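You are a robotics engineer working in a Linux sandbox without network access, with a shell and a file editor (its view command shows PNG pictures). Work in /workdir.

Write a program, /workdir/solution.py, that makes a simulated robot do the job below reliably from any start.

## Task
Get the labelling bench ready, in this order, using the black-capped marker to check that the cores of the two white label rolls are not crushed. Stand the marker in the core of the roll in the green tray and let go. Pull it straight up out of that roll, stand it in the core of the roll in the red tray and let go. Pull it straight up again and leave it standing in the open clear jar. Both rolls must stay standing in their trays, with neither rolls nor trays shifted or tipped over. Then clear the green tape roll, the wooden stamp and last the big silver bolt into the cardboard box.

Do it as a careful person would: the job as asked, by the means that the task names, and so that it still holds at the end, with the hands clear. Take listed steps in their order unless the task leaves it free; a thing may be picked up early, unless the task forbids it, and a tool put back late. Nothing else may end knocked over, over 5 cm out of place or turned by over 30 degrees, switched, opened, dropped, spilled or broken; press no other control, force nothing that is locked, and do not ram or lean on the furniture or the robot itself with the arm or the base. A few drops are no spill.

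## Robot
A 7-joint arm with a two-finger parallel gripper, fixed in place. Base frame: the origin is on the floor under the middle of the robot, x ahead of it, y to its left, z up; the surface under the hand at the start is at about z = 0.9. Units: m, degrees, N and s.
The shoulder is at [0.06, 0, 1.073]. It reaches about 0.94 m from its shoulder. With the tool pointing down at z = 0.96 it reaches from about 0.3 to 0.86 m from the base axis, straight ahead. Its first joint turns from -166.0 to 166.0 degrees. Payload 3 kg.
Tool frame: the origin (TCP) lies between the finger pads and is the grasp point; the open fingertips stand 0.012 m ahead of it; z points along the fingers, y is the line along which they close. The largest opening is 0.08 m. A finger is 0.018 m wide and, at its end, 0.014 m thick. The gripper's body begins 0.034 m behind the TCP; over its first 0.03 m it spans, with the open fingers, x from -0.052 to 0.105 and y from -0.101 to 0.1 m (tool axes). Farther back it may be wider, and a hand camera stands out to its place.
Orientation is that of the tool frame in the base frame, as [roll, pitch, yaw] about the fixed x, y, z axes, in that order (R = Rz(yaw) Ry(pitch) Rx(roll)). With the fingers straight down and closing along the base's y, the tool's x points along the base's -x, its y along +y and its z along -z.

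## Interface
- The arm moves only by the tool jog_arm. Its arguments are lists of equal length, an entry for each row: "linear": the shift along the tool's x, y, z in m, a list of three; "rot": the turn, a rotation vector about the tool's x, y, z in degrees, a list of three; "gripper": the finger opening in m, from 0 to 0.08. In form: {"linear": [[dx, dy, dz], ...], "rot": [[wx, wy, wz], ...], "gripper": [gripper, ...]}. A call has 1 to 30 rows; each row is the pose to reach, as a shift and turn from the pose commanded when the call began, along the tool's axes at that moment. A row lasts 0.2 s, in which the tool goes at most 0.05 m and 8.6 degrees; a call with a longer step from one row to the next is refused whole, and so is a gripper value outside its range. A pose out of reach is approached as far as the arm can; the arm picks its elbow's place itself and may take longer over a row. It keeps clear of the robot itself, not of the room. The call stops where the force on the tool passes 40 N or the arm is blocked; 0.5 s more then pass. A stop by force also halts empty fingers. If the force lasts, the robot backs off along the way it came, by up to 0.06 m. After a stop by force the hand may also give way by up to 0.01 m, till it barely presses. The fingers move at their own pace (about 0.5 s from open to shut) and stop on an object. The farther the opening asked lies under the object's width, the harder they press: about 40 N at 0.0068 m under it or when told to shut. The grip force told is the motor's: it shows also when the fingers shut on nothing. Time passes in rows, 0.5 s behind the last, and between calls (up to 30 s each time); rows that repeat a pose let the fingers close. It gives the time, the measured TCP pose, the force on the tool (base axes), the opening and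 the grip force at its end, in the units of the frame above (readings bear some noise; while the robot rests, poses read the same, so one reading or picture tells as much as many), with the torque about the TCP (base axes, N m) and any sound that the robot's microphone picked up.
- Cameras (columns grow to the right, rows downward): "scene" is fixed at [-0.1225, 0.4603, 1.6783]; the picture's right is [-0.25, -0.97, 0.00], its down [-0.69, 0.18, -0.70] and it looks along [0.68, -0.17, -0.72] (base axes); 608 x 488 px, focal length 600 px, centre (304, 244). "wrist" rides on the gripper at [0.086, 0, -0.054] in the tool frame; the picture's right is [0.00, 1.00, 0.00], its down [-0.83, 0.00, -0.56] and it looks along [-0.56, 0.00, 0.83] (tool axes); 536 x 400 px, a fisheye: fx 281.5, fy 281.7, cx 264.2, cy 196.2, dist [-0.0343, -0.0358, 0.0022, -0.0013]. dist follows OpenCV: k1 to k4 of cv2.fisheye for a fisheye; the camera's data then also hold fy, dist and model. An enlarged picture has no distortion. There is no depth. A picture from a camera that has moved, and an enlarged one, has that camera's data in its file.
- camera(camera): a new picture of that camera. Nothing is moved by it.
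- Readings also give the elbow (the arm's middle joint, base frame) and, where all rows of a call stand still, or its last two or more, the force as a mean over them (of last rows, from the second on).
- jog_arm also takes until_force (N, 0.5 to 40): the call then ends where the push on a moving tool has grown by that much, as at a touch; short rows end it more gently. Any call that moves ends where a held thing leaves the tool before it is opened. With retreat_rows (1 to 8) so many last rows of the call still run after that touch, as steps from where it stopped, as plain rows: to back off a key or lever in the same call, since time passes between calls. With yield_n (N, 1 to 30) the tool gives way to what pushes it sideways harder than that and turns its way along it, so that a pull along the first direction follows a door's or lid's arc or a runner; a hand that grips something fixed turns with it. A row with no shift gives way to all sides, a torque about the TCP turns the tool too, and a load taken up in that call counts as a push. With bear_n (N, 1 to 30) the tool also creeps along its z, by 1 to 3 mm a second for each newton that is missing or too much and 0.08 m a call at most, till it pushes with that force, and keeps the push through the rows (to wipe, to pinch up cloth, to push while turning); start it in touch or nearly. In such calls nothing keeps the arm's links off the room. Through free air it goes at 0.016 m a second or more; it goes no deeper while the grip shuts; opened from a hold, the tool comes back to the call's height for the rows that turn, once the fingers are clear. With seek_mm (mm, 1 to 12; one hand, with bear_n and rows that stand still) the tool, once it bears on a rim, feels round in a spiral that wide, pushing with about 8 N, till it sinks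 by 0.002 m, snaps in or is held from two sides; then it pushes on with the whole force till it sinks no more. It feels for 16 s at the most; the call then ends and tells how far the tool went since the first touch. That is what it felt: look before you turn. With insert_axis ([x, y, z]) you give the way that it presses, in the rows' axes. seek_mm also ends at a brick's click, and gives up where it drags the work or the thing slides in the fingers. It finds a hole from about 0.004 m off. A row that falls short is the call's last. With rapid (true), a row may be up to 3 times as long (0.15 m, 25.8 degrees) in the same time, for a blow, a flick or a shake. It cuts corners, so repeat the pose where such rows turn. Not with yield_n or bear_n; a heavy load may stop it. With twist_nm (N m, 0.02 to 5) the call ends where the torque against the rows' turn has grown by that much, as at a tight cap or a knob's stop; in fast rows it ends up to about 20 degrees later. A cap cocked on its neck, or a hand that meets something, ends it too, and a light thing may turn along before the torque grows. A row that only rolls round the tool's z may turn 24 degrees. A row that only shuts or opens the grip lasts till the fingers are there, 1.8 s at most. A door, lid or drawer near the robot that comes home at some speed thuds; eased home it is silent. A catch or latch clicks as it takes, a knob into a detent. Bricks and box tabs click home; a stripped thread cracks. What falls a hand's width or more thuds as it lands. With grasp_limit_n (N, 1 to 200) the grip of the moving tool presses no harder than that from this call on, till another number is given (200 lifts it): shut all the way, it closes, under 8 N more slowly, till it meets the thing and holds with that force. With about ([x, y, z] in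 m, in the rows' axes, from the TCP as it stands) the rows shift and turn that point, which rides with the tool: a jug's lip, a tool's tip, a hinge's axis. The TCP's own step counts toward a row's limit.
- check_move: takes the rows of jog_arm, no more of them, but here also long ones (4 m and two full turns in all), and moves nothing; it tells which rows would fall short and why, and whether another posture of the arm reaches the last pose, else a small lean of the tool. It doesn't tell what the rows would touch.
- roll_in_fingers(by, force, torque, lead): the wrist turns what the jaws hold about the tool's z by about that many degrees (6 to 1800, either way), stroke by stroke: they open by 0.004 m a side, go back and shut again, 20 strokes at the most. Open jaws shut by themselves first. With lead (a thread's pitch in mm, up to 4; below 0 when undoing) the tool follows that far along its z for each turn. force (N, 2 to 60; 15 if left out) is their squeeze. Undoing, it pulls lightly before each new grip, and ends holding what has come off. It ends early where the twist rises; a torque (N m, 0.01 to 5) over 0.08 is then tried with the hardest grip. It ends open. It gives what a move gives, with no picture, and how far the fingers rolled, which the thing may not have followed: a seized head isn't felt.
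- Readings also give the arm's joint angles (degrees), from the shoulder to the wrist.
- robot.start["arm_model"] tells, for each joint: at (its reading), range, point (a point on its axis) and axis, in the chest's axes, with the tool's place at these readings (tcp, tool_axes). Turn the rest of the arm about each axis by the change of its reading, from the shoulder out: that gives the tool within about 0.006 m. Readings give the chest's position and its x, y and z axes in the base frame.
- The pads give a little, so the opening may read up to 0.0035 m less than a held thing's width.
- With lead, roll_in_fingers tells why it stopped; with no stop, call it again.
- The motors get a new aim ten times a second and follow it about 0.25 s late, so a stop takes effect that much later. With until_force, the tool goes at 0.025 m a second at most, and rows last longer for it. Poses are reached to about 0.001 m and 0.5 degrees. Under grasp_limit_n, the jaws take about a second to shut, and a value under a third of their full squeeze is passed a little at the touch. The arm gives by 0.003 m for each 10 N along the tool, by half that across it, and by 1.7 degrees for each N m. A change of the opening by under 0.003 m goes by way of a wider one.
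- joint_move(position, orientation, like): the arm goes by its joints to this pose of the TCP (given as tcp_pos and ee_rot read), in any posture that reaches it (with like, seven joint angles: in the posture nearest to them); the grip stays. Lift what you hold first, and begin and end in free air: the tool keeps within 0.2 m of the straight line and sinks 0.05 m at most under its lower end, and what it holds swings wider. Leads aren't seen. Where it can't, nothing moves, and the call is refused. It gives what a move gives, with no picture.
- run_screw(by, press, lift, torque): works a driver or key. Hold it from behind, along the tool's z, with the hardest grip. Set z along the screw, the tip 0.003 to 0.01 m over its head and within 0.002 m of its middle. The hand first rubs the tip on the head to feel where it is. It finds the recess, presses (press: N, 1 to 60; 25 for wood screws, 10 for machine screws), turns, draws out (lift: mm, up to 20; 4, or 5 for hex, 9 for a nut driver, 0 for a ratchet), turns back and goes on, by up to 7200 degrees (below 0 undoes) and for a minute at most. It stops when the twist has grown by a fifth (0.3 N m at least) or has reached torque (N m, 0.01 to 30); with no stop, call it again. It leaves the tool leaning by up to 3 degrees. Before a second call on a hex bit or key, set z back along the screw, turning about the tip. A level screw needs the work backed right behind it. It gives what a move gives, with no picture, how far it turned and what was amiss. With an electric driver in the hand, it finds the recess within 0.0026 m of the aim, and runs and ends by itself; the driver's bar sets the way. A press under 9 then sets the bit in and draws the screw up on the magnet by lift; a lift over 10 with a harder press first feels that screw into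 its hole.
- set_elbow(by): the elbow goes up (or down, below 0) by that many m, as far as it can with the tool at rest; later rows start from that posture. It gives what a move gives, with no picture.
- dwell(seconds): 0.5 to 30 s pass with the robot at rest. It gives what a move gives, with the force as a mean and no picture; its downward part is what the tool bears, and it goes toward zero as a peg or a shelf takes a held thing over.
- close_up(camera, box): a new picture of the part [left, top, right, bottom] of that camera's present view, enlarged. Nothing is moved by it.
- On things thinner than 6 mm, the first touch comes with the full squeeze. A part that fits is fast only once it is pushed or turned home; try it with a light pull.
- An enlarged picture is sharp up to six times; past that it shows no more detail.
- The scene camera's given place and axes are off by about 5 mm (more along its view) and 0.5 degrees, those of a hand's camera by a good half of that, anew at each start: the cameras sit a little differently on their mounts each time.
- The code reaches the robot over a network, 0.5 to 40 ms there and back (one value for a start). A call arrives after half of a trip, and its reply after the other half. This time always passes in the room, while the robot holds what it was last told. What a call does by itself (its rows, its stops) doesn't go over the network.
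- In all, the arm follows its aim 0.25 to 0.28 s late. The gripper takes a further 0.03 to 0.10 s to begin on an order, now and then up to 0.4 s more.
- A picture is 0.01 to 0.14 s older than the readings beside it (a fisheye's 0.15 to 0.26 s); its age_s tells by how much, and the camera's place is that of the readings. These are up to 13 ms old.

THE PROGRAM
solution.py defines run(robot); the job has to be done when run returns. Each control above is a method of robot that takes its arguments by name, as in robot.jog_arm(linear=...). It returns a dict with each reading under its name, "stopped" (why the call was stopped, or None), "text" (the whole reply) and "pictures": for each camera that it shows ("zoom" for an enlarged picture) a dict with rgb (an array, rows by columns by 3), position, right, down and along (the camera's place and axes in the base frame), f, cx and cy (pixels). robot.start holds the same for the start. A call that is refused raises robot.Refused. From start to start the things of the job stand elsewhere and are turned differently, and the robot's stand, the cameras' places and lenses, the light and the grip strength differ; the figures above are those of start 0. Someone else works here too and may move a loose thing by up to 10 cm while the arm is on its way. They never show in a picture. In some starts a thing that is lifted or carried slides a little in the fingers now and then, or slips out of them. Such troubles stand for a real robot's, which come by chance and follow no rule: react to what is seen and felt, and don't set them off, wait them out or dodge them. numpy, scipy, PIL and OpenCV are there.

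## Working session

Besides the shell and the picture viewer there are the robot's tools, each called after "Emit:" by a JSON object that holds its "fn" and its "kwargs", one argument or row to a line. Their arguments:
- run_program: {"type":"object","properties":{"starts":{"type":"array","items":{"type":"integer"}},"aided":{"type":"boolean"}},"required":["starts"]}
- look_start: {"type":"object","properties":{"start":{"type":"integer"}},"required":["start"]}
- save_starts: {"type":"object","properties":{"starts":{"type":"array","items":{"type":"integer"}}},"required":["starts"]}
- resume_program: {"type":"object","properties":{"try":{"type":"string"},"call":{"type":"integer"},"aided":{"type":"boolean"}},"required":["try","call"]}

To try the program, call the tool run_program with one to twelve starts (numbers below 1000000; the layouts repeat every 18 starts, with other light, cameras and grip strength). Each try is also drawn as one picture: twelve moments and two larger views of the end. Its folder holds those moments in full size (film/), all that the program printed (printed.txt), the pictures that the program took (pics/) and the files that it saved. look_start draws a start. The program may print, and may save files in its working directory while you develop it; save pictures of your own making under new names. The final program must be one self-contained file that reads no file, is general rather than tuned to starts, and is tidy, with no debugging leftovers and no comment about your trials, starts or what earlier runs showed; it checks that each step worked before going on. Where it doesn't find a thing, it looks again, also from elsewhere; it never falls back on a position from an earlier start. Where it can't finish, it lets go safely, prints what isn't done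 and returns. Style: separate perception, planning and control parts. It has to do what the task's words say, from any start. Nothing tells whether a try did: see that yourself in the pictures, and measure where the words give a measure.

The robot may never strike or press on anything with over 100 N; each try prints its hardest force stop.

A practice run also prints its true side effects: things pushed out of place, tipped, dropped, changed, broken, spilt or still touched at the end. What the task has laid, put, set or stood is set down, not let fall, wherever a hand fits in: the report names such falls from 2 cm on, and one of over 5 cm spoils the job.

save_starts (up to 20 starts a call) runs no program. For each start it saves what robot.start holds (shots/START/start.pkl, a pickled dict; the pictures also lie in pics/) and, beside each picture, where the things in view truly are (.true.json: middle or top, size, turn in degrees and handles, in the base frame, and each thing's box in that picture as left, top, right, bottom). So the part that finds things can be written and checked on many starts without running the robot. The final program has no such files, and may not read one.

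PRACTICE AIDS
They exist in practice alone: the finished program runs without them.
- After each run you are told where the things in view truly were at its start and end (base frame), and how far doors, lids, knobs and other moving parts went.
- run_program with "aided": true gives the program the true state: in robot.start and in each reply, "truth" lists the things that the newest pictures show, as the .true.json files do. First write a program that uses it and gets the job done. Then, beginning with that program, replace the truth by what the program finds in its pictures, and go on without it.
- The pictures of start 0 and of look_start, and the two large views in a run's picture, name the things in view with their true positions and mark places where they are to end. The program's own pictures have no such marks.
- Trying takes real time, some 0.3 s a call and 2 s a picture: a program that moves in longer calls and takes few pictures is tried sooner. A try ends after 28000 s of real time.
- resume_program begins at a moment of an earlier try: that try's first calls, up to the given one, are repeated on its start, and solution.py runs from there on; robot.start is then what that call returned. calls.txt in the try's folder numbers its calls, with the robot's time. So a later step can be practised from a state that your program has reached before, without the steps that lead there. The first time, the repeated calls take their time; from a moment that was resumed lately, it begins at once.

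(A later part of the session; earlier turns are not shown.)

```bash
cd /workdir; cat src/b_perception.py
```

```text
# ==================================================================================================
# Perception: pictures and colours
# ==================================================================================================

def ramp(value, zero, one):
    return np.clip((value - zero) / (one - zero), 0, 1)


def colour_maps(rgb):
    """How well each pixel shows each colour, from 0 to 1, judged against the bench's wood."""
    logs = np.log(cv2.GaussianBlur(rgb.astype(np.float32), (0, 0), 0.7) + 6)
    tones = np.dstack([logs[..., 0] - logs[..., 1], logs[..., 1] - logs[..., 2], logs.mean(2)])
    wood = np.array([0.14, 0.23, 4.9], np.float32)
    for tolerance in ([0.09, 0.13, 0.9], [0.05, 0.08, 0.7]):
        woody = (np.abs(tones - wood) < tolerance).all(2)
        if woody.mean() > 0.02:
            wood = np.median(tones[woody], axis=0)
    red, yellow, light = np.moveaxis(tones - wood, 2, 0)
    paleness = -(0.11 * red + 0.19 * yellow) / 0.048        # 0 on wood, 1 on white, grey or black
    maps = {"green": ramp(red, -0.16, -0.34) * ramp(yellow, -0.12, -0.02),
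            "red": ramp(red - yellow, 0.25, 0.5),
            "blue": ramp(red + yellow, -0.33, -0.55) * ramp(yellow, -0.1, -0.2)}
    plain = (1 - maps["green"]) * (1 - maps["red"]) * ramp(red + yellow, -0.9, -0.6)
    maps["brown"] = ramp(red + yellow, 0.1, 0.26) * ramp(red, 0.03, 0.09) * plain
    maps["warm"] = np.maximum(maps["brown"], maps["red"])
    maps["grey"] = ramp(paleness, 0.25, 0.65) * plain
    maps["white"] = maps["grey"] * ramp(light, -0.7, -0.35)
    maps["dark"] = ramp(light + 0.6 * (1 - np.clip(paleness, 0, 1)), -0.3, -0.7) * plain
    maps["cream"] = ramp(red, -0.03, -0.07) * ramp(light, -0.35, -0.05) * plain
    maps["wood"] = ramp(np.abs(red), 0.09, 0.05) * ramp(np.abs(yellow - 0.02), 0.15, 0.09)
    maps["clutter"] = 1 - np.max([maps["wood"], maps["brown"], 0.8 * maps["blue"]], axis=0)
    for colour in ("green", "blue", "cream"):
        maps["not " + colour] = 1 - maps[colour]
    return maps


class Grid:
    """Square cells on a level plane round a middle."""

    def __init__(self, middle, reach, cell, z):
        self.cell, self.z, self.size = cell, z, 2 * int(reach / cell) + 1
        self.origin = np.array(middle[:2]) - cell * (self.size // 2)

    def points(self):
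        return self.place(np.dstack(np.meshgrid(np.arange(self.size), np.arange(self.size))))

    def place(self, cells):
        xy = self.origin + self.cell * np.asarray(cells)
        return np.concatenate([xy, np.full_like(xy[..., :1], self.z)], axis=-1)

    def cells(self, points):
        return (points[..., :2] - self.origin) / self.cell


def fill_hull(image, points, value):
    hull = cv2.convexHull(np.round(np.clip(points, -2e4, 2e4) * 16).astype(np.int32))
    cv2.fillConvexPoly(image, hull, value, cv2.LINE_8, 4)


def disc(radius):
    return cv2.getStructuringElement(cv2.MORPH_ELLIPSE, (2 * radius + 1, 2 * radius + 1))


class View:
    """A picture with its camera's geometry; mount corrects how the camera sits on the hand."""

    def __init__(self, picture, mount=Pose(), tool=None, opening=OPEN):
        self.rgb, self.tool, self.opening = picture["rgb"], tool, opening
        self.focal = np.array([picture["f"], picture.get("fy", picture["f"])])
        self.centre = np.array([picture["cx"], picture["cy"]])
        self.fisheye = picture.get("dist")
        axes = np.column_stack([picture["right"], picture["down"], picture["along"]])
        self.given = Pose(picture["position"], Rotation.from_matrix(axes).as_matrix())
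        self.camera = self.given @ mount

    def colours(self):
        return colour_maps(self.rgb)

    def clear(self):
        """1 where the picture shows the room, 0 on the hand and on the lens's dark rim."""
        clear = np.ones(self.rgb.shape[:2], np.uint8)
        if self.fisheye is not None:
            rows, columns = np.indices(clear.shape)
            clear &= np.hypot(columns - self.centre[0], rows - self.centre[1]) < 0.92 * self.focal[0]
            for xs, ys, zs in finger_spans(self.opening) + HAND_BODY[:1]:
                points = block(xs, np.linspace(*ys, 15), zs)
                outline = self.project(self.tool.apply(points)).reshape(2, 15, 2, 2)
                for i in range(14):
                    fill_hull(clear, outline[:, i:i + 2].reshape(-1, 2), 0)
        return cv2.erode(clear, disc(4), borderValue=0).astype(np.float32)

    def _stretch(self, angle):
        return 1 + np.polyval([*self.fisheye[::-1], 0], angle ** 2)

    def project(self, points):
        local = self.camera.local(points)
        if self.fisheye is None:
            return self.centre + self.focal * local[..., :2] / np.maximum(local[..., 2:], 1e-3)
        across = np.linalg.norm(local[..., :2], axis=-1, keepdims=True) + 1e-12
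        angle = np.minimum(np.arctan2(across, local[..., 2:]), 1.3)
        return self.centre + self.focal * local[..., :2] * angle * self._stretch(angle) / across

    def cast(self, points, z):
        """Where the lines of sight through the points meet a level plane."""
        rays = points - self.camera.p
        return self.camera.p + rays * (z - self.camera.p[2]) / np.minimum(rays[..., 2:], -1e-3)

    def top_views(self, images, grid):
        """Images of this view as they would look painted on a grid."""
        pixels = self.project(grid.points).astype(np.float32)
        return [cv2.remap(image, pixels, None, cv2.INTER_LINEAR) for image in images]

    def weight(self, points):
        """How finely this view resolves the bench at the points."""
        rays = self.camera.p - points
        return np.maximum(rays[..., 2], 0) / np.linalg.norm(rays, axis=-1) ** 3

    def unhidden(self, things):
        """The clear part of the picture without what these things cover."""
        covered = np.zeros(self.clear.shape, np.uint8)
        for thing in things:
            for corners in thing.shape.solid or [corners for _, corners in thing.shape.parts]:
                points = thing.pose.apply(corners)
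                if self.camera.local(points)[:, 2].min() > 0.01:
                    fill_hull(covered, self.project(points), 1)
        return self.clear * (1 - cv2.dilate(covered, disc(2)))


# ==================================================================================================
# Perception: the hand camera's mount and the bench's height, from the wood's grain
# ==================================================================================================

PATCH, SEARCH = 13, 11


def grain(view, grid):
    """The wood's pattern from above, and where whole patches of it are to be seen."""
    wood = cv2.morphologyEx(view.colours["wood"], cv2.MORPH_CLOSE, disc(2)) * view.clear
    light, wood = view.top_views([np.log(view.rgb.astype(np.float32).mean(2) + 4), wood], grid)
    pattern = cv2.GaussianBlur(light, (0, 0), 1) - cv2.GaussianBlur(light, (0, 0), 4)
    whole = cv2.erode(np.uint8(wood > 0.5), np.ones((2 * PATCH + 9,) * 2), borderValue=0)
    border = PATCH + SEARCH
    return pattern, np.pad(whole[border:-border, border:-border], border)


def patch_shift(first, second, x, y):
    """How far the patch of one pattern at (x, y) lies shifted in another; None if unsure."""
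    def around(image, reach):
        return image[y - reach:y + reach + 1, x - reach:x + reach + 1]
    likeness = cv2.matchTemplate(around(second, PATCH + SEARCH), around(first, PATCH),
                                 cv2.TM_CCOEFF_NORMED).astype(float)
    j, i = np.unravel_index(likeness.argmax(), likeness.shape)
    if likeness[j, i] < 0.7 or min(i, j) == 0 or max(i, j) == 2 * SEARCH:
        return None
    peak = likeness[j - 1:j + 2, i - 1:i + 2]
    slope = np.array([peak[1, 2] - peak[1, 0], peak[2, 1] - peak[0, 1]]) / 2
    mixed = (peak[0, 0] + peak[2, 2] - peak[0, 2] - peak[2, 0]) / 4
    bend = np.array([[np.diff(peak[1], 2)[0], mixed], [mixed, np.diff(peak[:, 1], 2)[0]]])
    if np.linalg.eigvalsh(bend).max() > -0.005:
        return None
    return np.array([i, j]) - SEARCH - np.linalg.solve(bend, slope)


def calibrate(views, middle):
    """The mount correction and bench height under which the views agree on the wood's grain."""
    grid = Grid(middle, 0.42, 0.00125, NOMINAL_BENCH)
    grains = [grain(view, grid) for view in views]
    sightings = []
    for (a, (first, in_a)), (b, (second, in_b)) in itertools.combinations(zip(views, grains), 2):
        spots = cv2.goodFeaturesToTrack(first, 60, 0.02, 16, mask=in_a & in_b, blockSize=13)
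        for x, y in [] if spots is None else spots[:, 0].astype(int):
            shift = patch_shift(first, second, x, y)
            if shift is not None:
                sightings.append([(view.given.p, view.given.R, view.camera.local(grid.place(cell)))
                                  for view, cell in ((a, [x, y]), (b, shift + [x, y]))])
    if len(sightings) < 30:
        return Pose(), NOMINAL_BENCH
    places, axes, rays = (np.array([[side[k] for side in pair] for pair in sightings])
                          for k in range(3))
    expected_error = np.array([0.005] * 3 + [0.01] * 3 + [0.001])

    def disagreement(x):
        origins = places + axes @ x[:3]
        along = np.einsum("nsij,nsj->nsi", axes @ turn(x[3:6]), rays)
        spots = origins + along * (NOMINAL_BENCH + x[6] - origins[..., 2:]) / along[..., 2:]
        return np.append((spots[:, 0, :2] - spots[:, 1, :2]) / 0.0005, x / expected_error)

    x = least_squares(disagreement, np.zeros(7), loss="soft_l1", x_scale=1e-3).x
    return Pose(x[:3], turn(x[3:6])), NOMINAL_BENCH + x[6]


# ==================================================================================================
# Perception: finding things by their colours and outlines
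# ==================================================================================================

def draw_parts(shape, pose, size, to_cells):
    """A picture of a shape: 0 round it, k on its k-th colour and 255 where any colour will do."""
    labels = np.zeros((size, size), np.uint8)
    for colour, corners in shape.parts:
        label = shape.colours.index(colour) + 1 if colour else 255
        fill_hull(labels, to_cells(pose.apply(corners)), label)
    return labels


def surround(labels, width):
    return (cv2.dilate(np.uint8(labels > 0), disc(width)) > 0) & (labels == 0)


def mean_under(image, stencil):
    return cv2.filter2D(image, -1, np.float32(stencil / max(1, stencil.sum())))


def colour_layers(view, mask, shape, grid):
    """On a grid: the shape's colours, then what should not be round each, then what is seen."""
    def unwanted(colour):
        if colour.startswith("not"):
            return 0 * mask
        return 1.8 * view.colours["clutter"] if shape.on_wood else view.colours[colour]
    images = [view.colours[c] for c in shape.colours] + [unwanted(c) for c in shape.colours]
    return np.array(view.top_views([image * mask for image in images] + [mask], grid))


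def rough_poses(views, masks, shape, bench, near, reach, count):
    """The best few poses of a shape on the bench, from a joint top view of the views."""
    size = np.linalg.norm(np.ptp(shape.corners, axis=0)) / 2 + 0.015
    grid = Grid(near, reach + size, 0.002, bench + shape.level)
    total = sum(colour_layers(view, mask, shape, grid) * view.weight(grid.points)
                for view, mask in zip(views, masks))
    wanted, unwanted = np.split(np.float32(total[:-1] / (total[-1] + 1e-3)), 2)
    unwanted[:, total[-1] < 0.1] = 0.7
    within = np.linalg.norm(grid.points[..., :2] - near[:2], axis=2) <= reach
    stencil = Grid([0, 0], size, grid.cell, 0)
    found = []
    for degrees in range(0, shape.period or 1, 10):
        pose = Pose(R=turn(UP * np.radians(degrees))) @ shape.rest
        labels = draw_parts(shape, pose, stencil.size, stencil.cells)
        scores = [mean_under(wanted[k], labels == k + 1)
                  - 0.7 * mean_under(unwanted[k], surround(labels, 5)) for k in range(len(wanted))]
        score = (np.mean(scores, axis=0) + np.min(scores, axis=0)) * within
        for _ in range(2):
            _, best, _, cell = cv2.minMaxLoc(score)
            found.append((best, pose.shifted([*grid.place(cell)[:2], bench])))
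            cv2.circle(score, cell, 15, 0, -1)
    poses = []
    for score, pose in sorted(found, key=lambda entry: -entry[0]):
        if score > 0.2 and all(np.linalg.norm(pose.p - other.p) > 0.025
                               or angle_between(pose.R, other.R) > 0.8 for other in poses):
            poses.append(pose)
        if len(poses) == count:
            break
    return poses


class OutlineFit:
    """Compares a shape's outline with the colours that some views show near a pose."""

    def __init__(self, views, masks, shape, pose):
        self.shape, self.start, self.middle = shape, pose, Thing(shape, pose).middle
        self.layers, corners = [], pose.apply(shape.corners)
        for view, mask in zip(views, masks):
            if view.camera.p[2] < corners[:, 2].max() + 0.02:
                continue
            reach = np.abs(view.cast(corners, self.middle[2]) - self.middle).max() + 0.025
            grid = Grid(self.middle, reach, reach / 90, self.middle[2])
            images = colour_layers(view, mask, shape, grid)
            self.layers.append((view, grid, view.weight(self.middle) * grid.cell ** 2,
                                *np.split(images[:-1], 2), images[-1]))

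    def _drawn(self, pose):
        for view, grid, *rest in self.layers:
            yield draw_parts(self.shape, pose, grid.size,
                             lambda points: grid.cells(view.cast(points, grid.z))), grid, *rest

    def overlap(self, pose):
        """The area that shows its right colour, less the area that does not."""
        return sum(weight * np.sum((2 * image - seen)[labels == k + 1])
                   for labels, _, weight, wanted, _, seen in self._drawn(pose)
                   for k, image in enumerate(wanted))

    def match(self, pose):
        """Near 1 if each part shows its colour and the surround does not; None if out of sight."""
        sums = np.zeros((len(self.shape.colours), 4))
        least_hidden = np.ones(len(sums))
        for labels, grid, weight, wanted, unwanted, seen in self._drawn(pose):
            ring = surround(labels, max(2, round(0.008 / grid.cell)))
            for k in range(len(sums)):
                part = labels == k + 1
                sums[k] += weight * np.array([wanted[k][part].sum(), seen[part].sum(),
                                              unwanted[k][ring].sum(), seen[ring].sum()])
                least_hidden[k] = min(least_hidden[k], 1 - seen[part].sum() / max(1, part.sum()))
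        if least_hidden.max() > 0.55:
            return None
        return np.min(sums[:, 0] / sums[:, 1] - 0.7 * sums[:, 2] / (sums[:, 3] + 1e-12))

    def best(self, motions):
        """The best fit that the motions (rows of a shift and a turn, as first steps) allow."""
        def moved(amounts):
            motion = amounts @ motions
            rotation = turn(motion[3:])
            return Pose(self.middle + motion[:3] - rotation @ self.middle, rotation) @ self.start

        amounts = np.zeros(len(motions))
        for step in (1.0, -0.4):
            simplex = amounts + step * np.eye(len(motions) + 1, len(motions), -1)
            amounts = minimize(lambda a: -self.overlap(moved(a)), amounts, method="Nelder-Mead",
                               options={"initial_simplex": simplex, "xatol": 0.05, "fatol": 1,
                                        "maxfev": 40 * len(motions)}).x
        return Thing(self.shape, moved(amounts), self.match(moved(amounts)) or 0.0)


MOTIONS = np.diag([0.004, 0.004, 0.004, 0.1, 0.1, 0.1])


def find_on_bench(views, shape, bench, near, reach, others=()):
    """The thing of this shape that rests within reach of a place, or None."""
    masks = [view.unhidden(others) for view in views]
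    motions = MOTIONS[[0, 1, 5] if shape.period else [0, 1]]
    fits = [OutlineFit(views, masks, shape, pose).best(motions)
            for pose in rough_poses(views, masks, shape, bench, near, reach, 3)]
    best = max(fits, key=lambda thing: thing.match, default=None)
    return best if best and best.match >= shape.least_match else None


def box_pattern(view, box):
    """The light and dark inside the box, drawn from above in the box's own frame."""
    xs, ys = (np.arange(-half, half, 0.001) for half in BOX_INSIDE)
    points = box.pose.apply(block(xs, ys, [0.025])).reshape(len(xs), len(ys), 3)
    light = np.log(cv2.remap(view.rgb, np.float32(view.project(points)), None, cv2.INTER_LINEAR) + 6.0)
    return cv2.GaussianBlur(light, (0, 0), 1.2) - cv2.GaussianBlur(light, (0, 0), 8)


def changed_area(before, after):
    """The area, in square millimetres, over which one pattern shows what the other does not."""
    beyond = np.maximum(after - cv2.dilate(before, disc(3)), cv2.erode(before, disc(3)) - after)
    return np.count_nonzero(beyond.max(2) > 0.08)


def survey_bench(views, bench, middle, things):
    """The top points of whatever large and grey stands on the bench, and the bare bench's."""
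    grid = Grid(middle, 0.7, 0.008, bench)
    greys = [cv2.morphologyEx(np.maximum(view.colours["grey"], view.colours["dark"]),
                              cv2.MORPH_CLOSE, disc(2)) for view in views]
    masks = [view.unhidden(things) for view in views]

    def share(images, z):
        level = Grid(middle, 0.7, grid.cell, z)
        shown, seen = np.sum([view.top_views([image * mask, mask], level)
                              for view, image, mask in zip(views, images, masks)], axis=0)
        return shown, seen

    wood, seen = share([view.colours["wood"] for view in views], bench)
    bare = cv2.morphologyEx(np.uint8((wood > 0.6 * seen) & (seen > 0.9)), cv2.MORPH_OPEN, disc(2))
    if not bare.any():
        raise Setback("the bench is not in sight")
    _, regions = cv2.connectedComponents(cv2.dilate(bare, disc(4)))
    bare &= regions == np.bincount(regions[bare > 0]).argmax()
    on_bench = np.zeros_like(bare)
    fill_hull(on_bench, cv2.boxPoints(cv2.minAreaRect(cv2.findNonZero(bare))), 1)
    grey, seen = share(greys, bench)
    standing = np.uint8((seen - grey < 0.5) & (seen > 0.5)) & cv2.erode(on_bench, disc(2))
    standing = cv2.morphologyEx(standing, cv2.MORPH_OPEN, disc(3)) > 0
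    heights = np.zeros(standing.shape)
    for height in np.arange(0.02, 0.31, 0.02):
        heights[standing] = height
        grey, seen = share(greys, bench + height)
        standing &= seen - grey < 0.5
    tops = grid.points + heights[..., None] * UP
    return tops[heights > 0], grid.points[bare > 0]


# ==================================================================================================
# Perception: the marker in the fingers and in its holders
# ==================================================================================================

SIDE, TAIL_JOINT, CAP_JOINT, CAP_END = range(4)
EDGE_KINDS = np.repeat([SIDE, TAIL_JOINT, CAP_JOINT, CAP_END], [28, 9, 9, 9])


def marker_edges(pose, eye):
    """Points on the marker's visible edges, the edges' directions and their lighter sides."""
    axis = pose.R[:, 2]
    offset = eye - pose.p - (eye - pose.p) @ axis * axis
    front = unit(offset)
    side = np.cross(axis, front)
    horizon = np.arccos(min(1, BARREL_RADIUS / np.linalg.norm(offset)))
    end_in_sight = (eye - pose.p) @ axis > MARKER_LENGTH
    arc = np.linspace(-0.7, 0.7, 9)
    angles = np.concatenate([np.repeat([-horizon, horizon], 14), arc, arc, arc + np.pi * end_in_sight])
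    along = np.concatenate([np.tile(np.linspace(TAIL_END + 0.003, CAP_START - 0.003, 14), 2),
                            np.repeat([TAIL_END, CAP_START, MARKER_LENGTH], 9)])
    radii = np.array([BARREL_RADIUS, BARREL_RADIUS, CAP_RADIUS, CAP_END_RADIUS])[EDGE_KINDS]
    outward = np.outer(np.cos(angles), front) + np.outer(np.sin(angles), side)
    around = np.outer(np.cos(angles), side) - np.outer(np.sin(angles), front)
    on_side = (EDGE_KINDS == SIDE)[:, None]
    lighter = np.outer(np.where(EDGE_KINDS == CAP_JOINT, -1, 1), axis)
    return (pose.p + np.outer(along, axis) + radii[:, None] * outward,
            np.where(on_side, axis, around), np.where(on_side, -outward, lighter))


def snap_to_edges(view, image, pose, reach):
    """Where the picture shows the marker's edges: pixels, normals and each edge's strength."""
    points, tangents, lighter = marker_edges(pose, view.camera.p)
    pixels = view.project(points)
    normals = unit(view.project(points + 1e-4 * tangents) - pixels) @ [[0, 1], [-1, 0]]
    normals[np.sum(normals * (view.project(points + 1e-4 * lighter) - pixels), axis=1) < 0] *= -1
    steps = np.arange(-reach, reach + 0.1, 0.25)
    samples = (pixels[:, None] + steps[:, None] * normals[:, None])[..., ::-1].transpose(2, 0, 1)
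    slopes = np.gradient([map_coordinates(channel, samples, order=1, mode="nearest")
                          for channel in image], 0.25, axis=2)
    strength = np.where(EDGE_KINDS[:, None] == SIDE, np.linalg.norm(slopes, axis=0),
                        np.maximum(slopes.sum(0), 0)) * np.exp(-0.3 * (steps / reach) ** 2)
    near_peak = np.maximum(strength - 0.7 * strength.max(1, keepdims=True), 0)
    near_peak *= np.abs(steps - steps[strength.argmax(1), None]) < 2
    shifts = near_peak @ steps / (near_peak.sum(1) + 1e-9)
    return pixels + shifts[:, None] * normals, normals, ramp(strength.max(1), 2, 8)


def fit_marker(view, held, slide, pivot):
    """The held marker's pose, and the share of its edges that the picture bears out.

    The fit begins where it sat, slid along itself and pivoted between the pads by so much.
    """
    image = np.moveaxis(cv2.GaussianBlur(view.rgb.astype(np.float32), (0, 0), 0.8), 2, 0)
    axis = held.R[:, 2]
    shifts = np.array([np.cross(Y, axis), Y, axis])
    # The unknowns: three shifts, three turns, and how far the blur moves each kind of edge.
    # A marker that hangs straight from the fingers can hardly shift across itself.
    usual = np.array([0.0015 + 0.008 * abs(axis[0]), 0.001, 0.02, 0.03, 0.3, 0.03, 0.3, 0.5, 0.5, 1])

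    def slipped(x):
        return Pose(x[:3] @ shifts, turn(x[3:6])) @ held

    def misses(x):
        points = marker_edges(view.tool @ slipped(x), view.camera.p)[0]
        return np.sum((view.project(points) - edges) * normals, axis=1) - x[6:][EDGE_KINDS]

    def residuals(x):
        scaled = trust * misses(x) * 4 / reach
        return np.append(np.sign(scaled) * np.sqrt(np.log1p(scaled ** 2)), x / usual)

    x = np.array([0, 0, slide, 0, pivot, 0, 0, 0, 0, 0], float)
    for reach in (12, 6, 3, 3):
        edges, normals, trust = snap_to_edges(view, image, view.tool @ slipped(x), reach)
        x = least_squares(residuals, x, x_scale=usual, max_nfev=10).x
    borne_out = (np.abs(misses(x)) < 1) & (trust > 0.5)
    share = np.mean([borne_out[EDGE_KINDS == kind].mean() for kind in range(4)])
    return slipped(x), share - 0.005 * np.sum((x / usual) ** 2)


def find_held_marker(view, held):
    """Where the marker sits in the tool frame, starting from where it sat; None if not seen."""
    best, best_share = None, 0.5
    for pivot in (0, -0.15, 0.15, -0.35, 0.35, -0.6, 0.6):
        for slide in (0, -0.008, -0.016, -0.024, 0.008):
            pose, share = fit_marker(view, held, slide, pivot)
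            if share > 0.85:
                return pose
            if share > best_share:
                best, best_share = pose, share
        if best_share > 0.7:
            break
    return best


def find_standing_marker(view, foot, rim, most_lean):
    """The marker standing on a foot point in a holder of some rim height, or None."""
    shape = SHAPES["marker"]
    showing = Shape([("white", drum(BARREL_RADIUS, min(rim, 0.06) + 0.006, CAP_START)),
                     shape.parts[2]], 0)
    pivot = foot + UP * rim * 0.45
    fit = OutlineFit([view], [view.clear], showing, Pose(foot))

    def leaning(tilt):
        rotation = turn([*tilt, 0])
        return Pose(pivot + rotation @ (foot - pivot), rotation)

    tilts = [np.zeros(2)] + [lean * np.array([np.cos(a), np.sin(a)]) for a in full_circle(12)
                             for lean in np.arange(most_lean, 0, -0.07)]
    tilt = max(tilts, key=lambda tilt: fit.overlap(leaning(tilt)))
    found = OutlineFit([view], [view.clear], showing, leaning(tilt)).best(MOTIONS[[0, 1, 3, 4]] / 2)
    return Thing(shape, found.pose, found.match) if found.match > 0.3 else None
```

```bash
cd /workdir; cat src/c_planning.py
```

```text
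# ==================================================================================================
# Planning: the arm's reach and the room that it needs
# ==================================================================================================

class Kinematics:
    """The arm's joints, as robot.start describes them."""

    def __init__(self, start):
        model = start["arm_model"]
        chest = Pose(start["chest position"], np.transpose(start["chest axes"]))
        self.home = np.radians(model["at"])
        self.low, self.high = np.radians(np.add(model["range"], [10, -10])).T
        self.low[3] = np.radians(46)        # straighter than this, the elbow has no reach in hand
        self.points = chest.apply(model["point"])
        self.axes = unit(np.array(model["axis"])) @ chest.R.T
        self.tool = chest @ Pose(model["tcp"], np.transpose(model["tool_axes"]))
        self.shoulder = self.points[0]

    def forward(self, joints):
        """The tool's pose, and a point and the direction of each joint's axis."""
        moved, points, axes = Pose(), [], []
        for point, axis, angle in zip(self.points, self.axes, joints - self.home):
            points.append(moved.apply(point))
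            axes.append(moved.R @ axis)
            rotation = turn(axis * angle)
            moved = moved @ Pose(point - rotation @ point, rotation)
        return moved @ self.tool, np.array(points), np.array(axes)

    def solve(self, target, joints, steps=30):
        """Joint angles for a pose, found from a posture near it; None if it is out of reach."""
        for _ in range(steps):
            tool, points, axes = self.forward(joints)
            miss = np.append(target.p - tool.p, 0.3 * cv2.Rodrigues(target.R @ tool.R.T)[0])
            if np.linalg.norm(miss) < 0.001:
                return joints
            jacobian = np.hstack([np.cross(axes, tool.p - points), 0.3 * axes]).T
            step = jacobian.T @ np.linalg.solve(jacobian @ jacobian.T + 4e-4 * np.eye(6), miss)
            joints = np.clip(joints + step / max(1, np.abs(step).max() / 0.4), self.low, self.high)
        return None

    def polar(self, point):
        offset = point[:2] - self.shoulder[:2]
        return np.linalg.norm(offset), heading(offset)

    def from_polar(self, radius, azimuth, z):
        return np.append(self.shoulder[:2] + radius * np.array([np.cos(azimuth), np.sin(azimuth)]), z)

    def posture(self, target):
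        """An easy, elbow-up posture for a pose; None if it is out of reach."""
        wrist = target.p - 0.207 * target.R[:, 2]
        if np.linalg.norm(wrist - self.shoulder) > 0.8:
            return None
        azimuth = self.polar(wrist)[1]
        roll = wrap(azimuth + np.pi - tool_angles(target.R)[0] + np.pi / 4) - np.pi / 4
        return self.solve(target, np.array([azimuth, 0.3, 0, 1.6, 0, 1.2, roll]))

    def link_boxes(self, joints):
        """The wrist and the forearm as boxes."""
        tool, points, axes = self.forward(joints)
        frames = [Pose(points[5], np.column_stack([np.cross(axes[5], along), axes[5], along]))
                  for along in (tool.R[:, 2], axes[4])]
        toward_hand = sorted([0, frames[0].local(tool.p)[0]])
        return (boxes_at(frames[0], [(toward_hand, (-0.055, 0.055), (-0.055, 0.055))])
                + boxes_at(frames[1], [((-0.055, 0.055), (-0.06, 0.13), (-0.38, 0.055))]))


def tool_angles(R):
    """A tool orientation as its yaw, and the swing that then tips it from straight down."""
    tilt = swing(-UP, R[:, 2])
    return heading(turn(-tilt) @ R[:, 0]), tilt


def boxes_at(pose, spans):
    """Boxes, given by their spans in a frame, as (middle, axes, half sizes)."""
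    return [(pose.apply(np.mean(span, axis=1)), pose.R, np.ptp(span, axis=1) / 2) for span in spans]


def hand_boxes(pose, opening, load=None):
    boxes = boxes_at(pose, HAND_BODY + finger_spans(opening))
    if load:
        corners = load.shape.corners
        boxes += boxes_at(pose @ load.pose, [np.column_stack([corners.min(0), corners.max(0)])])
    return boxes


class Obstacles:
    """The bench and the top points of all that stands on it; below them nothing is free."""

    def __init__(self, bench, points):
        self.bench, self.points = bench, points
        self.tree = cKDTree(points[:, :2])

    def lift_needed(self, boxes, margin, over_bench=0.0):
        """How far some boxes must rise to keep a margin; below 0 if they may sink that far."""
        middles, axes, halves = (np.array(column) for column in zip(*boxes))
        extents = np.einsum("bij,bj->bi", np.abs(axes), halves + margin)
        depths = np.einsum("bj,bj->b", np.abs(axes[:, 2]), halves)
        lift = np.max(self.bench + over_bench - middles[:, 2] + depths)
        nearby = self.tree.query_ball_point(middles[:, :2], extents[:, :2].max(1), p=np.inf)
        for middle, R, half, near in zip(middles, axes, halves + margin, nearby):
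            if near:
                local = (self.points[near] - middle) @ R
                up = np.where(np.abs(R[2]) < 1e-6, 1e-6, R[2])
                through, span = local / up, half / np.abs(up)
                enter, leave = (through - span).max(1), (through + span).min(1)
                lift = max(lift, leave[enter < leave].max(initial=-1))
        return lift

    def crowding(self, boxes, margins=(0.003, 0.006, 0.011, 0.018)):
        """0 if boxes can come down to their place with room to spare, more if tight, else inf."""
        for missing, margin in zip(range(len(margins), 0, -1), margins):
            if self.lift_needed(boxes, margin) > 0:
                return np.inf if margin == margins[0] else missing ** 2 / 3
        return 0.0


def reachable(kinematics, obstacles, pose, rise):
    """Whether the arm can take a pose, and the same pose higher up, with its links free."""
    joints = kinematics.posture(pose)
    return (joints is not None and kinematics.solve(pose.shifted(UP * rise), joints) is not None
            and obstacles.lift_needed(kinematics.link_boxes(joints), 0.01, 0.03) <= 0)


def plan_route(kinematics, obstacles, start, joints, goal, opening, load):
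    """Poses that lead from above start, over all obstacles, to above goal; None if there are none."""
    (radius, azimuth), (end_radius, end_azimuth) = kinematics.polar(start.p), kinematics.polar(goal.p)
    (yaw, tilt), (end_yaw, end_tilt) = tool_angles(start.R), tool_angles(goal.R)
    sweep, spin = wrap(end_azimuth - azimuth), wrap(end_yaw - yaw)
    spins = [spin, spin - np.copysign(2 * np.pi, spin)]
    for (inward, upright), spin in itertools.product(((0, 0), (0.08, 0.7), (0.18, 1)), spins):
        travel = abs(sweep) * max(radius, end_radius) + abs(end_radius - radius) + 2 * inward
        turning = abs(spin) + (1 + upright) * np.linalg.norm(end_tilt - tilt)
        shares = np.linspace(0, 1, 3 + int(max(travel / 0.025, turning / 0.09)))
        path = []
        for t in shares:
            bulge = np.sin(np.pi * t)
            r = radius + t * (end_radius - radius)
            place = kinematics.from_polar(max(r - inward * bulge, min(r, 0.4)), azimuth + t * sweep,
                                          start.p[2] + t * (goal.p[2] - start.p[2]))
            tipped = turn((tilt + t * (end_tilt - tilt)) * (1 - upright * bulge))
            path.append(Pose(place, tipped @ tool_down(yaw + t * spin)))
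        lifts = np.array([max(0, obstacles.lift_needed(hand_boxes(pose, opening, load), 0.02, 0.025))
                          for pose in path])
        if max(lifts[0], lifts[-1]) < 0.2 and lifts.max() < 0.12 + max(lifts[0], lifts[-1]) + inward:
            path = [pose.shifted(UP * lift) for pose, lift in zip(path, arch_over(lifts))]
            if can_follow(kinematics, obstacles, joints, path + [goal]):
                return path
    return None


def arch_over(heights):
    """The lowest arch without dips that passes over all the heights."""
    arch = heights.copy()
    for a, b in itertools.combinations(range(len(heights)), 2):
        arch[a:b + 1] = np.maximum(arch[a:b + 1], np.linspace(heights[a], heights[b], b - a + 1))
    return arch


def can_follow(kinematics, obstacles, joints, path):
    for pose in path:
        joints = kinematics.solve(pose, joints, 12)
        if joints is None or obstacles.lift_needed(kinematics.link_boxes(joints), 0.005, 0.02) > 0:
            return False
    return True


def viewpoints(kinematics, obstacles, point, distance, yaw, opening, load, leans=(0, 12, -12, 24)):
    """Free poses from which the hand's camera sees a point, those nearest to a yaw first."""
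    sight = unit(np.array([-0.42, 0.3 if load else 0.0, 0.9]))      # past a load, to one side
    choices = itertools.product(wrap(full_circle(12)), enumerate(leans), (0, 0.06, 0.12))
    for spin, (_, lean), extra in sorted(choices, key=lambda c: abs(c[0]) + c[1][0] + 15 * c[2]):
        R = tool_down(yaw + spin, np.radians(lean))
        pose = Pose(point - R @ (CAMERA_PLACE + (distance + extra) * sight), R)
        if (obstacles.lift_needed(hand_boxes(pose, opening, load), 0.02, 0.03) <= 0
                and reachable(kinematics, obstacles, pose, 0.02)):
            yield pose


# ==================================================================================================
# Planning: how to take hold of things and where to put them
# ==================================================================================================

HOVER = 0.09
LEANS = {0: 0, 10: 0.6, -10: 0.6, 19: 1.4, -19: 1.6, 28: 2.4}      # degrees, and what they cost


@dataclass
class Choice:
    """A pose of the tool for taking or leaving something; the lower its cost, the better."""
    pose: Pose
    opening: float
    cost: float
    width: float = 0.0          # of the thing between the fingers
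    fall: float = 0.0           # from where the thing is let go to where it lands


def feasible(kinematics, obstacles, choices, rise):
    """The choices that are free from above and within reach, best first."""
    queue = [(choice.cost, n, False) for n, choice in enumerate(choices)]
    heapq.heapify(queue)
    while queue:
        _, n, checked = heapq.heappop(queue)
        choice = choices[n]
        if not checked:
            choice.cost += obstacles.crowding(hand_boxes(choice.pose, choice.opening))
            heapq.heappush(queue, (choice.cost, n, True))
        elif choice.cost < np.inf and reachable(kinematics, obstacles, choice.pose, rise):
            yield choice


def fingertip_drop(R, opening):
    """How far the lowest corner of the fingers lies below the TCP."""
    return np.abs(R[2]) @ [FINGER_HALF_WIDTH, opening / 2 + 0.016, FINGERTIP]


def grasps_at(point, direction, floor, width, opening, leans, rolls=((0, 0),), cost=0.0):
    """Grasps at a point that close across a direction, with the camera toward that direction.

    leans and rolls (about the direction) map degrees to costs; the fingers stay above floor.
    """
    across = unit(np.cross(direction, UP))
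    level = np.column_stack([direction, across, np.cross(direction, across)])
    choices = []
    for (lean, lean_cost), (roll, roll_cost) in itertools.product(leans.items(), dict(rolls).items()):
        rolled = level @ turn(X * np.radians(roll))
        R, away = rolled @ turn(Y * np.radians(lean)), -rolled[:, 2]
        shift = max(0, floor + fingertip_drop(R, opening) - point[2]) / away[2]
        on_pads = np.abs(away @ R) @ [FINGER_HALF_WIDTH, 0, FINGERTIP] - shift
        if on_pads > 0.0025:
            choices.append(Choice(Pose(point + shift * away, R), opening,
                                  cost + lean_cost + roll_cost, width))
    return choices


def level_directions(count):
    return circle(1, 0, count)


def marker_grasps_to_stand(marker, bench):
    """Leaning grasps on a lying marker's cap, so that a quarter turn stands it on its tail."""
    return [choice for along, cost in ((0.112, 0), (0.122, 0.6), (0.098, 1.2))
            for choice in grasps_at(marker.pose.apply(UP * along), -marker.pose.R[:, 2], bench + 0.002,
                                    0.018, 0.038, {38: 0, 32: 0.7, 26: 2}, {0: 0, -5: 1, 5: 1}, cost)]


def marker_grasps_to_shift(marker, bench):
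    """Any grasps on a lying marker, for laying it down elsewhere."""
    return [choice for along, side, opening in itertools.product(
                (0.072, 0.055, 0.04, 0.025, 0.105, 0.12), (-1, 1), (0.038, 0.028))
            for choice in grasps_at(marker.pose.apply(UP * along), side * marker.pose.R[:, 2],
                                    bench + 0.002, 0.018, opening, {0: 0, 15: 2, -15: 2, 30: 3},
                                    {0: 0, -8: 2, 8: 2}, 20 * abs(along - 0.072) + (opening < 0.03))]


def marker_grasps_from_above(marker, holder):
    """Grasps on a standing marker's cap that set it upright in its holder as they close."""
    cap = marker.pose.apply(UP * (MARKER_LENGTH - 0.022))
    choices = []
    for yaw in full_circle(24):
        R = tool_down(yaw)
        lean = (cap - holder.pose.p) @ R
        shift = lean[1] - np.clip(lean[1], -0.002, 0.002)
        choices.append(Choice(Pose(cap - shift * R[:, 1], R), OPEN, 100 * abs(lean[0]), 0.018))
    return choices


def bolt_grasps(bolt, bench):
    return [choice for along, side, opening in itertools.product((0, -0.01, 0.01), (-1, 1), (0.032, 0.024))
            for choice in grasps_at(bolt.middle + along * bolt.pose.R[:, 2], side * bolt.pose.R[:, 2],
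                                    bench + 0.001, 0.011, opening, LEANS, {0: 0, -4: 2, 4: 2},
                                    200 * abs(along) + (opening < 0.03))]


def tape_grasps(tape, bench):
    """Grasps on the tape's wall with one finger in its hole, or on its faces if it is on edge."""
    axis = tape.pose.R[:, 2]
    if abs(axis[2]) < 0.5:
        return [choice for side in (-1, 1) for choice in grasps_at(
            tape.middle + UP * 0.018, side * np.cross(axis, UP), bench, 0.019, 0.045, LEANS)]
    return [choice for direction, side in itertools.product(level_directions(24), (-1, 1))
            for choice in grasps_at(tape.middle + side * 0.023 * np.cross(direction, UP), direction,
                                    bench + 0.004, 0.015, 0.032, LEANS)]


def stamp_grasps(stamp, bench):
    """Grasps on the stamp's knob, neck or base that leave the fingers clear of the rest of it."""
    lengthwise, crosswise, axis = stamp.pose.R.T
    upright = axis[2] > 0.9
    # The place on the stamp, the line along which the fingers close, the width there and the cost.
    holds = [((0, 0, KNOB_HEIGHT - 0.004 * upright), closing, 2 * KNOB_RADIUS,
              abs(closing @ crosswise) if upright else 1 + 3 * abs(closing @ axis))
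             for closing in level_directions(24)[:12]]
    holds += [((x, 0, 0.009), closing, width, 0.5 + 3 * upright) for x in (-0.02, 0, 0.02)
              for closing, width in ((lengthwise, 0.062), (crosswise, 0.028), (axis, 0.018))
              if abs(closing[2]) < 0.35 and (x == 0 or width < 0.06)]
    if not upright:
        holds.append(((0, 0, 0.034), np.cross(axis, UP), 0.017, 1))
    itself = Obstacles(-np.inf, stamp.top)
    choices = [choice for (place, closing, width, cost), side in itertools.product(holds, (-1, 1))
               for choice in grasps_at(stamp.pose.apply(place), side * unit(np.cross(closing, UP)),
                                       bench + 0.003, width, min(OPEN, width + 0.024),
                                       {**LEANS, 38: 3.5}, cost=cost)]
    return [choice for choice in choices
            if itself.lift_needed(hand_boxes(choice.pose, choice.width + 0.01), 0) <= 0]


def marker_stands(held, foot, now):
    """Tool poses that stand the held marker upright on a foot point, nearest to now first."""
    upright = turn(swing(now.R @ held.pose.R[:, 2], UP)) @ now.R
    return [Choice(Pose(foot - R @ held.pose.p, R), 0.05, abs(spin) / 2)
            for spin in wrap(full_circle(24)) for R in [turn(UP * spin) @ upright]]


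def layings(held, taken_as, near, bare, bench):
    """Tool poses, turned as it was taken but for the yaw, that set a thing on wide bare bench."""
    tree = cKDTree(bare[:, :2])
    spots = bare[np.unique(np.round(bare[:, :2] / 0.04), axis=0, return_index=True)[1]]
    body = held.pose.apply(held.shape.corners) @ taken_as.T
    middle = np.append((body.min(0) + body.max(0))[:2] / 2, body[:, 2].min())
    room = top_points((body[:, None] - middle + circle(0.03, 0, 8)).reshape(-1, 3), 0.02)
    for spot, spin in itertools.product(spots[np.argsort(np.linalg.norm(spots - near, axis=1))],
                                        full_circle(8)):
        rotation, spot = turn(UP * spin), np.append(spot[:2], bench)
        if tree.query((spot + room @ rotation.T)[:, :2])[0].max() < 0.008:
            yield Pose(spot - rotation @ middle, rotation @ taken_as)


def box_placements(held, lean, opening, box, contents, obstacles, tilt_cost, keep_room):
    """Choices that leave the held thing in the box as low as the hand can go, best first."""
    body = held.pose.apply(held.shape.corners)
    middle = body.mean(0)
    outline = top_points(held.pose.apply(held.shape.surface) @ tool_down(0, lean).T, 0.008)
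    outline = outline @ tool_down(0, lean) - middle
    spots = block(np.linspace(-0.045, 0.045, 19), np.linspace(-0.03, 0.03, 11), [0])
    filled = box.pose.local(np.vstack([thing.top for thing in contents] + [np.full(3, 9.0)]))
    queue = []
    for new_lean in [lean] + [a for a in np.radians(list(LEANS)) if 0.05 < abs(a - lean) < 0.55]:
        upright = tool_down(0, new_lean)[2]
        bottom = np.min(body @ upright)
        palm = np.min(block(*HAND_BODY[0]) @ upright)
        least_fall = max(0, BOX_TOP + 0.003 - BOX_FLOOR - (palm - bottom))
        in_the_way = cKDTree(filled[filled[:, 2] > least_fall, :2])
        for yaw in full_circle(24):
            R = tool_down(yaw, new_lean)
            spread = (body - middle) @ R.T @ box.pose.R
            to_walls = np.minimum(BOX_INSIDE - spots[:, :2] - spread[:, :2].max(0),
                                  BOX_INSIDE + spots[:, :2] + spread[:, :2].min(0)).min(1)
            inside, to_walls = spots[to_walls > 0.004], to_walls[to_walls > 0.004]
            to_others = in_the_way.query((inside[:, None] + outline @ R.T @ box.pose.R)[..., :2],
                                         distance_upper_bound=0.008)[0].min(1)
            costs = (0.012 / np.minimum(to_walls, 0.012) + 0.024 / np.clip(to_others, 0.002, 0.008) - 4
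                     + keep_room * 150 * np.maximum(0, 0.025 - np.abs(inside[:, 0]))
                     + tilt_cost * abs(new_lean - lean))
            for k in np.argsort(costs)[:48:4]:
                on_floor = box.pose.apply(inside[k] + UP * (BOX_FLOOR - spread[:, 2].min()))
                queue.append((costs[k] + 300 * least_fall, len(queue), False,
                              Choice(Pose(on_floor - R @ middle, R), opening, costs[k])))
    heapq.heapify(queue)
    while queue:
        _, n, checked, choice = heapq.heappop(queue)
        if checked:
            yield choice
            continue
        fall = max(0, obstacles.lift_needed(hand_boxes(choice.pose, opening), 0.003))
        if fall < 0.046:
            choice = Choice(choice.pose.shifted(UP * fall), opening, choice.cost + 300 * fall, fall=fall)
            heapq.heappush(queue, (choice.cost, n, True, choice))
```

```bash
cd /workdir; cat src/d_control.py
```

```text
# ==================================================================================================
# Control
# ==================================================================================================

class Arm:
    """Moves the arm and the fingers, and takes the hand camera's pictures."""

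    MOST_ROWS = 30
    FULL_GRIP = 200

    def __init__(self, robot):
        self.robot, self.reading = robot, robot.start
        self.opening = OPEN

    @property
    def pose(self):
        return Pose(self.reading["tcp_pos"],
                    Rotation.from_euler("xyz", self.reading["ee_rot"], degrees=True).as_matrix())

    @property
    def joints(self):
        return np.radians(self.reading["joint angles"])

    @property
    def width(self):
        return self.reading["gripper_width"]

    def _jog(self, poses, **options):
        here = self.pose
        try:
            self.reading = self.robot.jog_arm(
                linear=[here.local(pose.p).tolist() for pose in poses],
                rot=[np.degrees(rotvec(here.R.T @ pose.R)).tolist() for pose in poses],
                gripper=[self.opening] * len(poses), **options)
        except self.robot.Refused as refusal:
            raise Setback(f"a move was refused: {refusal}") from refusal
        return self.reading["stopped"]

    def _send(self, poses, step, **options):
        """Goes through poses in rows no longer than step; tells why it stopped early, if it did."""
        rows, last = [], self.pose
        for pose in poses:
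            shift, spin = pose.p - last.p, rotvec(last.R.T @ pose.R)
            count = 1 + int(max(np.linalg.norm(shift) / step, np.linalg.norm(spin) / 0.125))
            rows += [Pose(last.p + t * shift, last.R @ turn(t * spin))
                     for t in np.arange(1, count + 1) / count]
            last = pose
        for first in range(0, len(rows), self.MOST_ROWS):
            stopped = self._jog(rows[first:first + self.MOST_ROWS], **options)
            if stopped:
                return stopped
        return None

    def follow(self, poses, step=0.04):
        stopped = self._send(poses, step)
        miss = np.linalg.norm(self.pose.p - poses[-1].p)
        if stopped or miss > 0.015 or angle_between(self.pose.R, poses[-1].R) > 0.09:
            raise Setback(f"a move fell short ({stopped or 'out of reach'})")

    def move(self, pose, step=0.04):
        self.follow([pose], step)

    def rise(self, by, step=0.02):
        self.move(self.pose.shifted(UP * by), step)

    def settle(self, pose):
        """Goes to a pose as exactly as the arm can."""
        for _ in range(4):
            if np.linalg.norm(self.pose.p - pose.p) < 7e-4 and angle_between(self.pose.R, pose.R) < 0.005:
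                return
            self.move(pose, 0.015)

    def feel(self, pose, step=0.004, force=3.0):
        """Goes slowly to a pose; True if it touched something on the way."""
        return bool(self._send([pose], step, until_force=force))

    def set_fingers(self, opening, force=FULL_GRIP):
        self.opening = opening
        self._jog([self.pose], grasp_limit_n=force)

    def grip(self):
        """Closes gently, so that the thing can settle between the pads, and then firmly."""
        self.set_fingers(0.0, 6)
        self.set_fingers(0.0)

    def look(self, mount):
        self.reading = self.robot.dwell(seconds=0.5)
        picture = self.robot.camera(camera="wrist")["pictures"]["wrist"]
        return View(picture, mount, self.pose, self.width)
```

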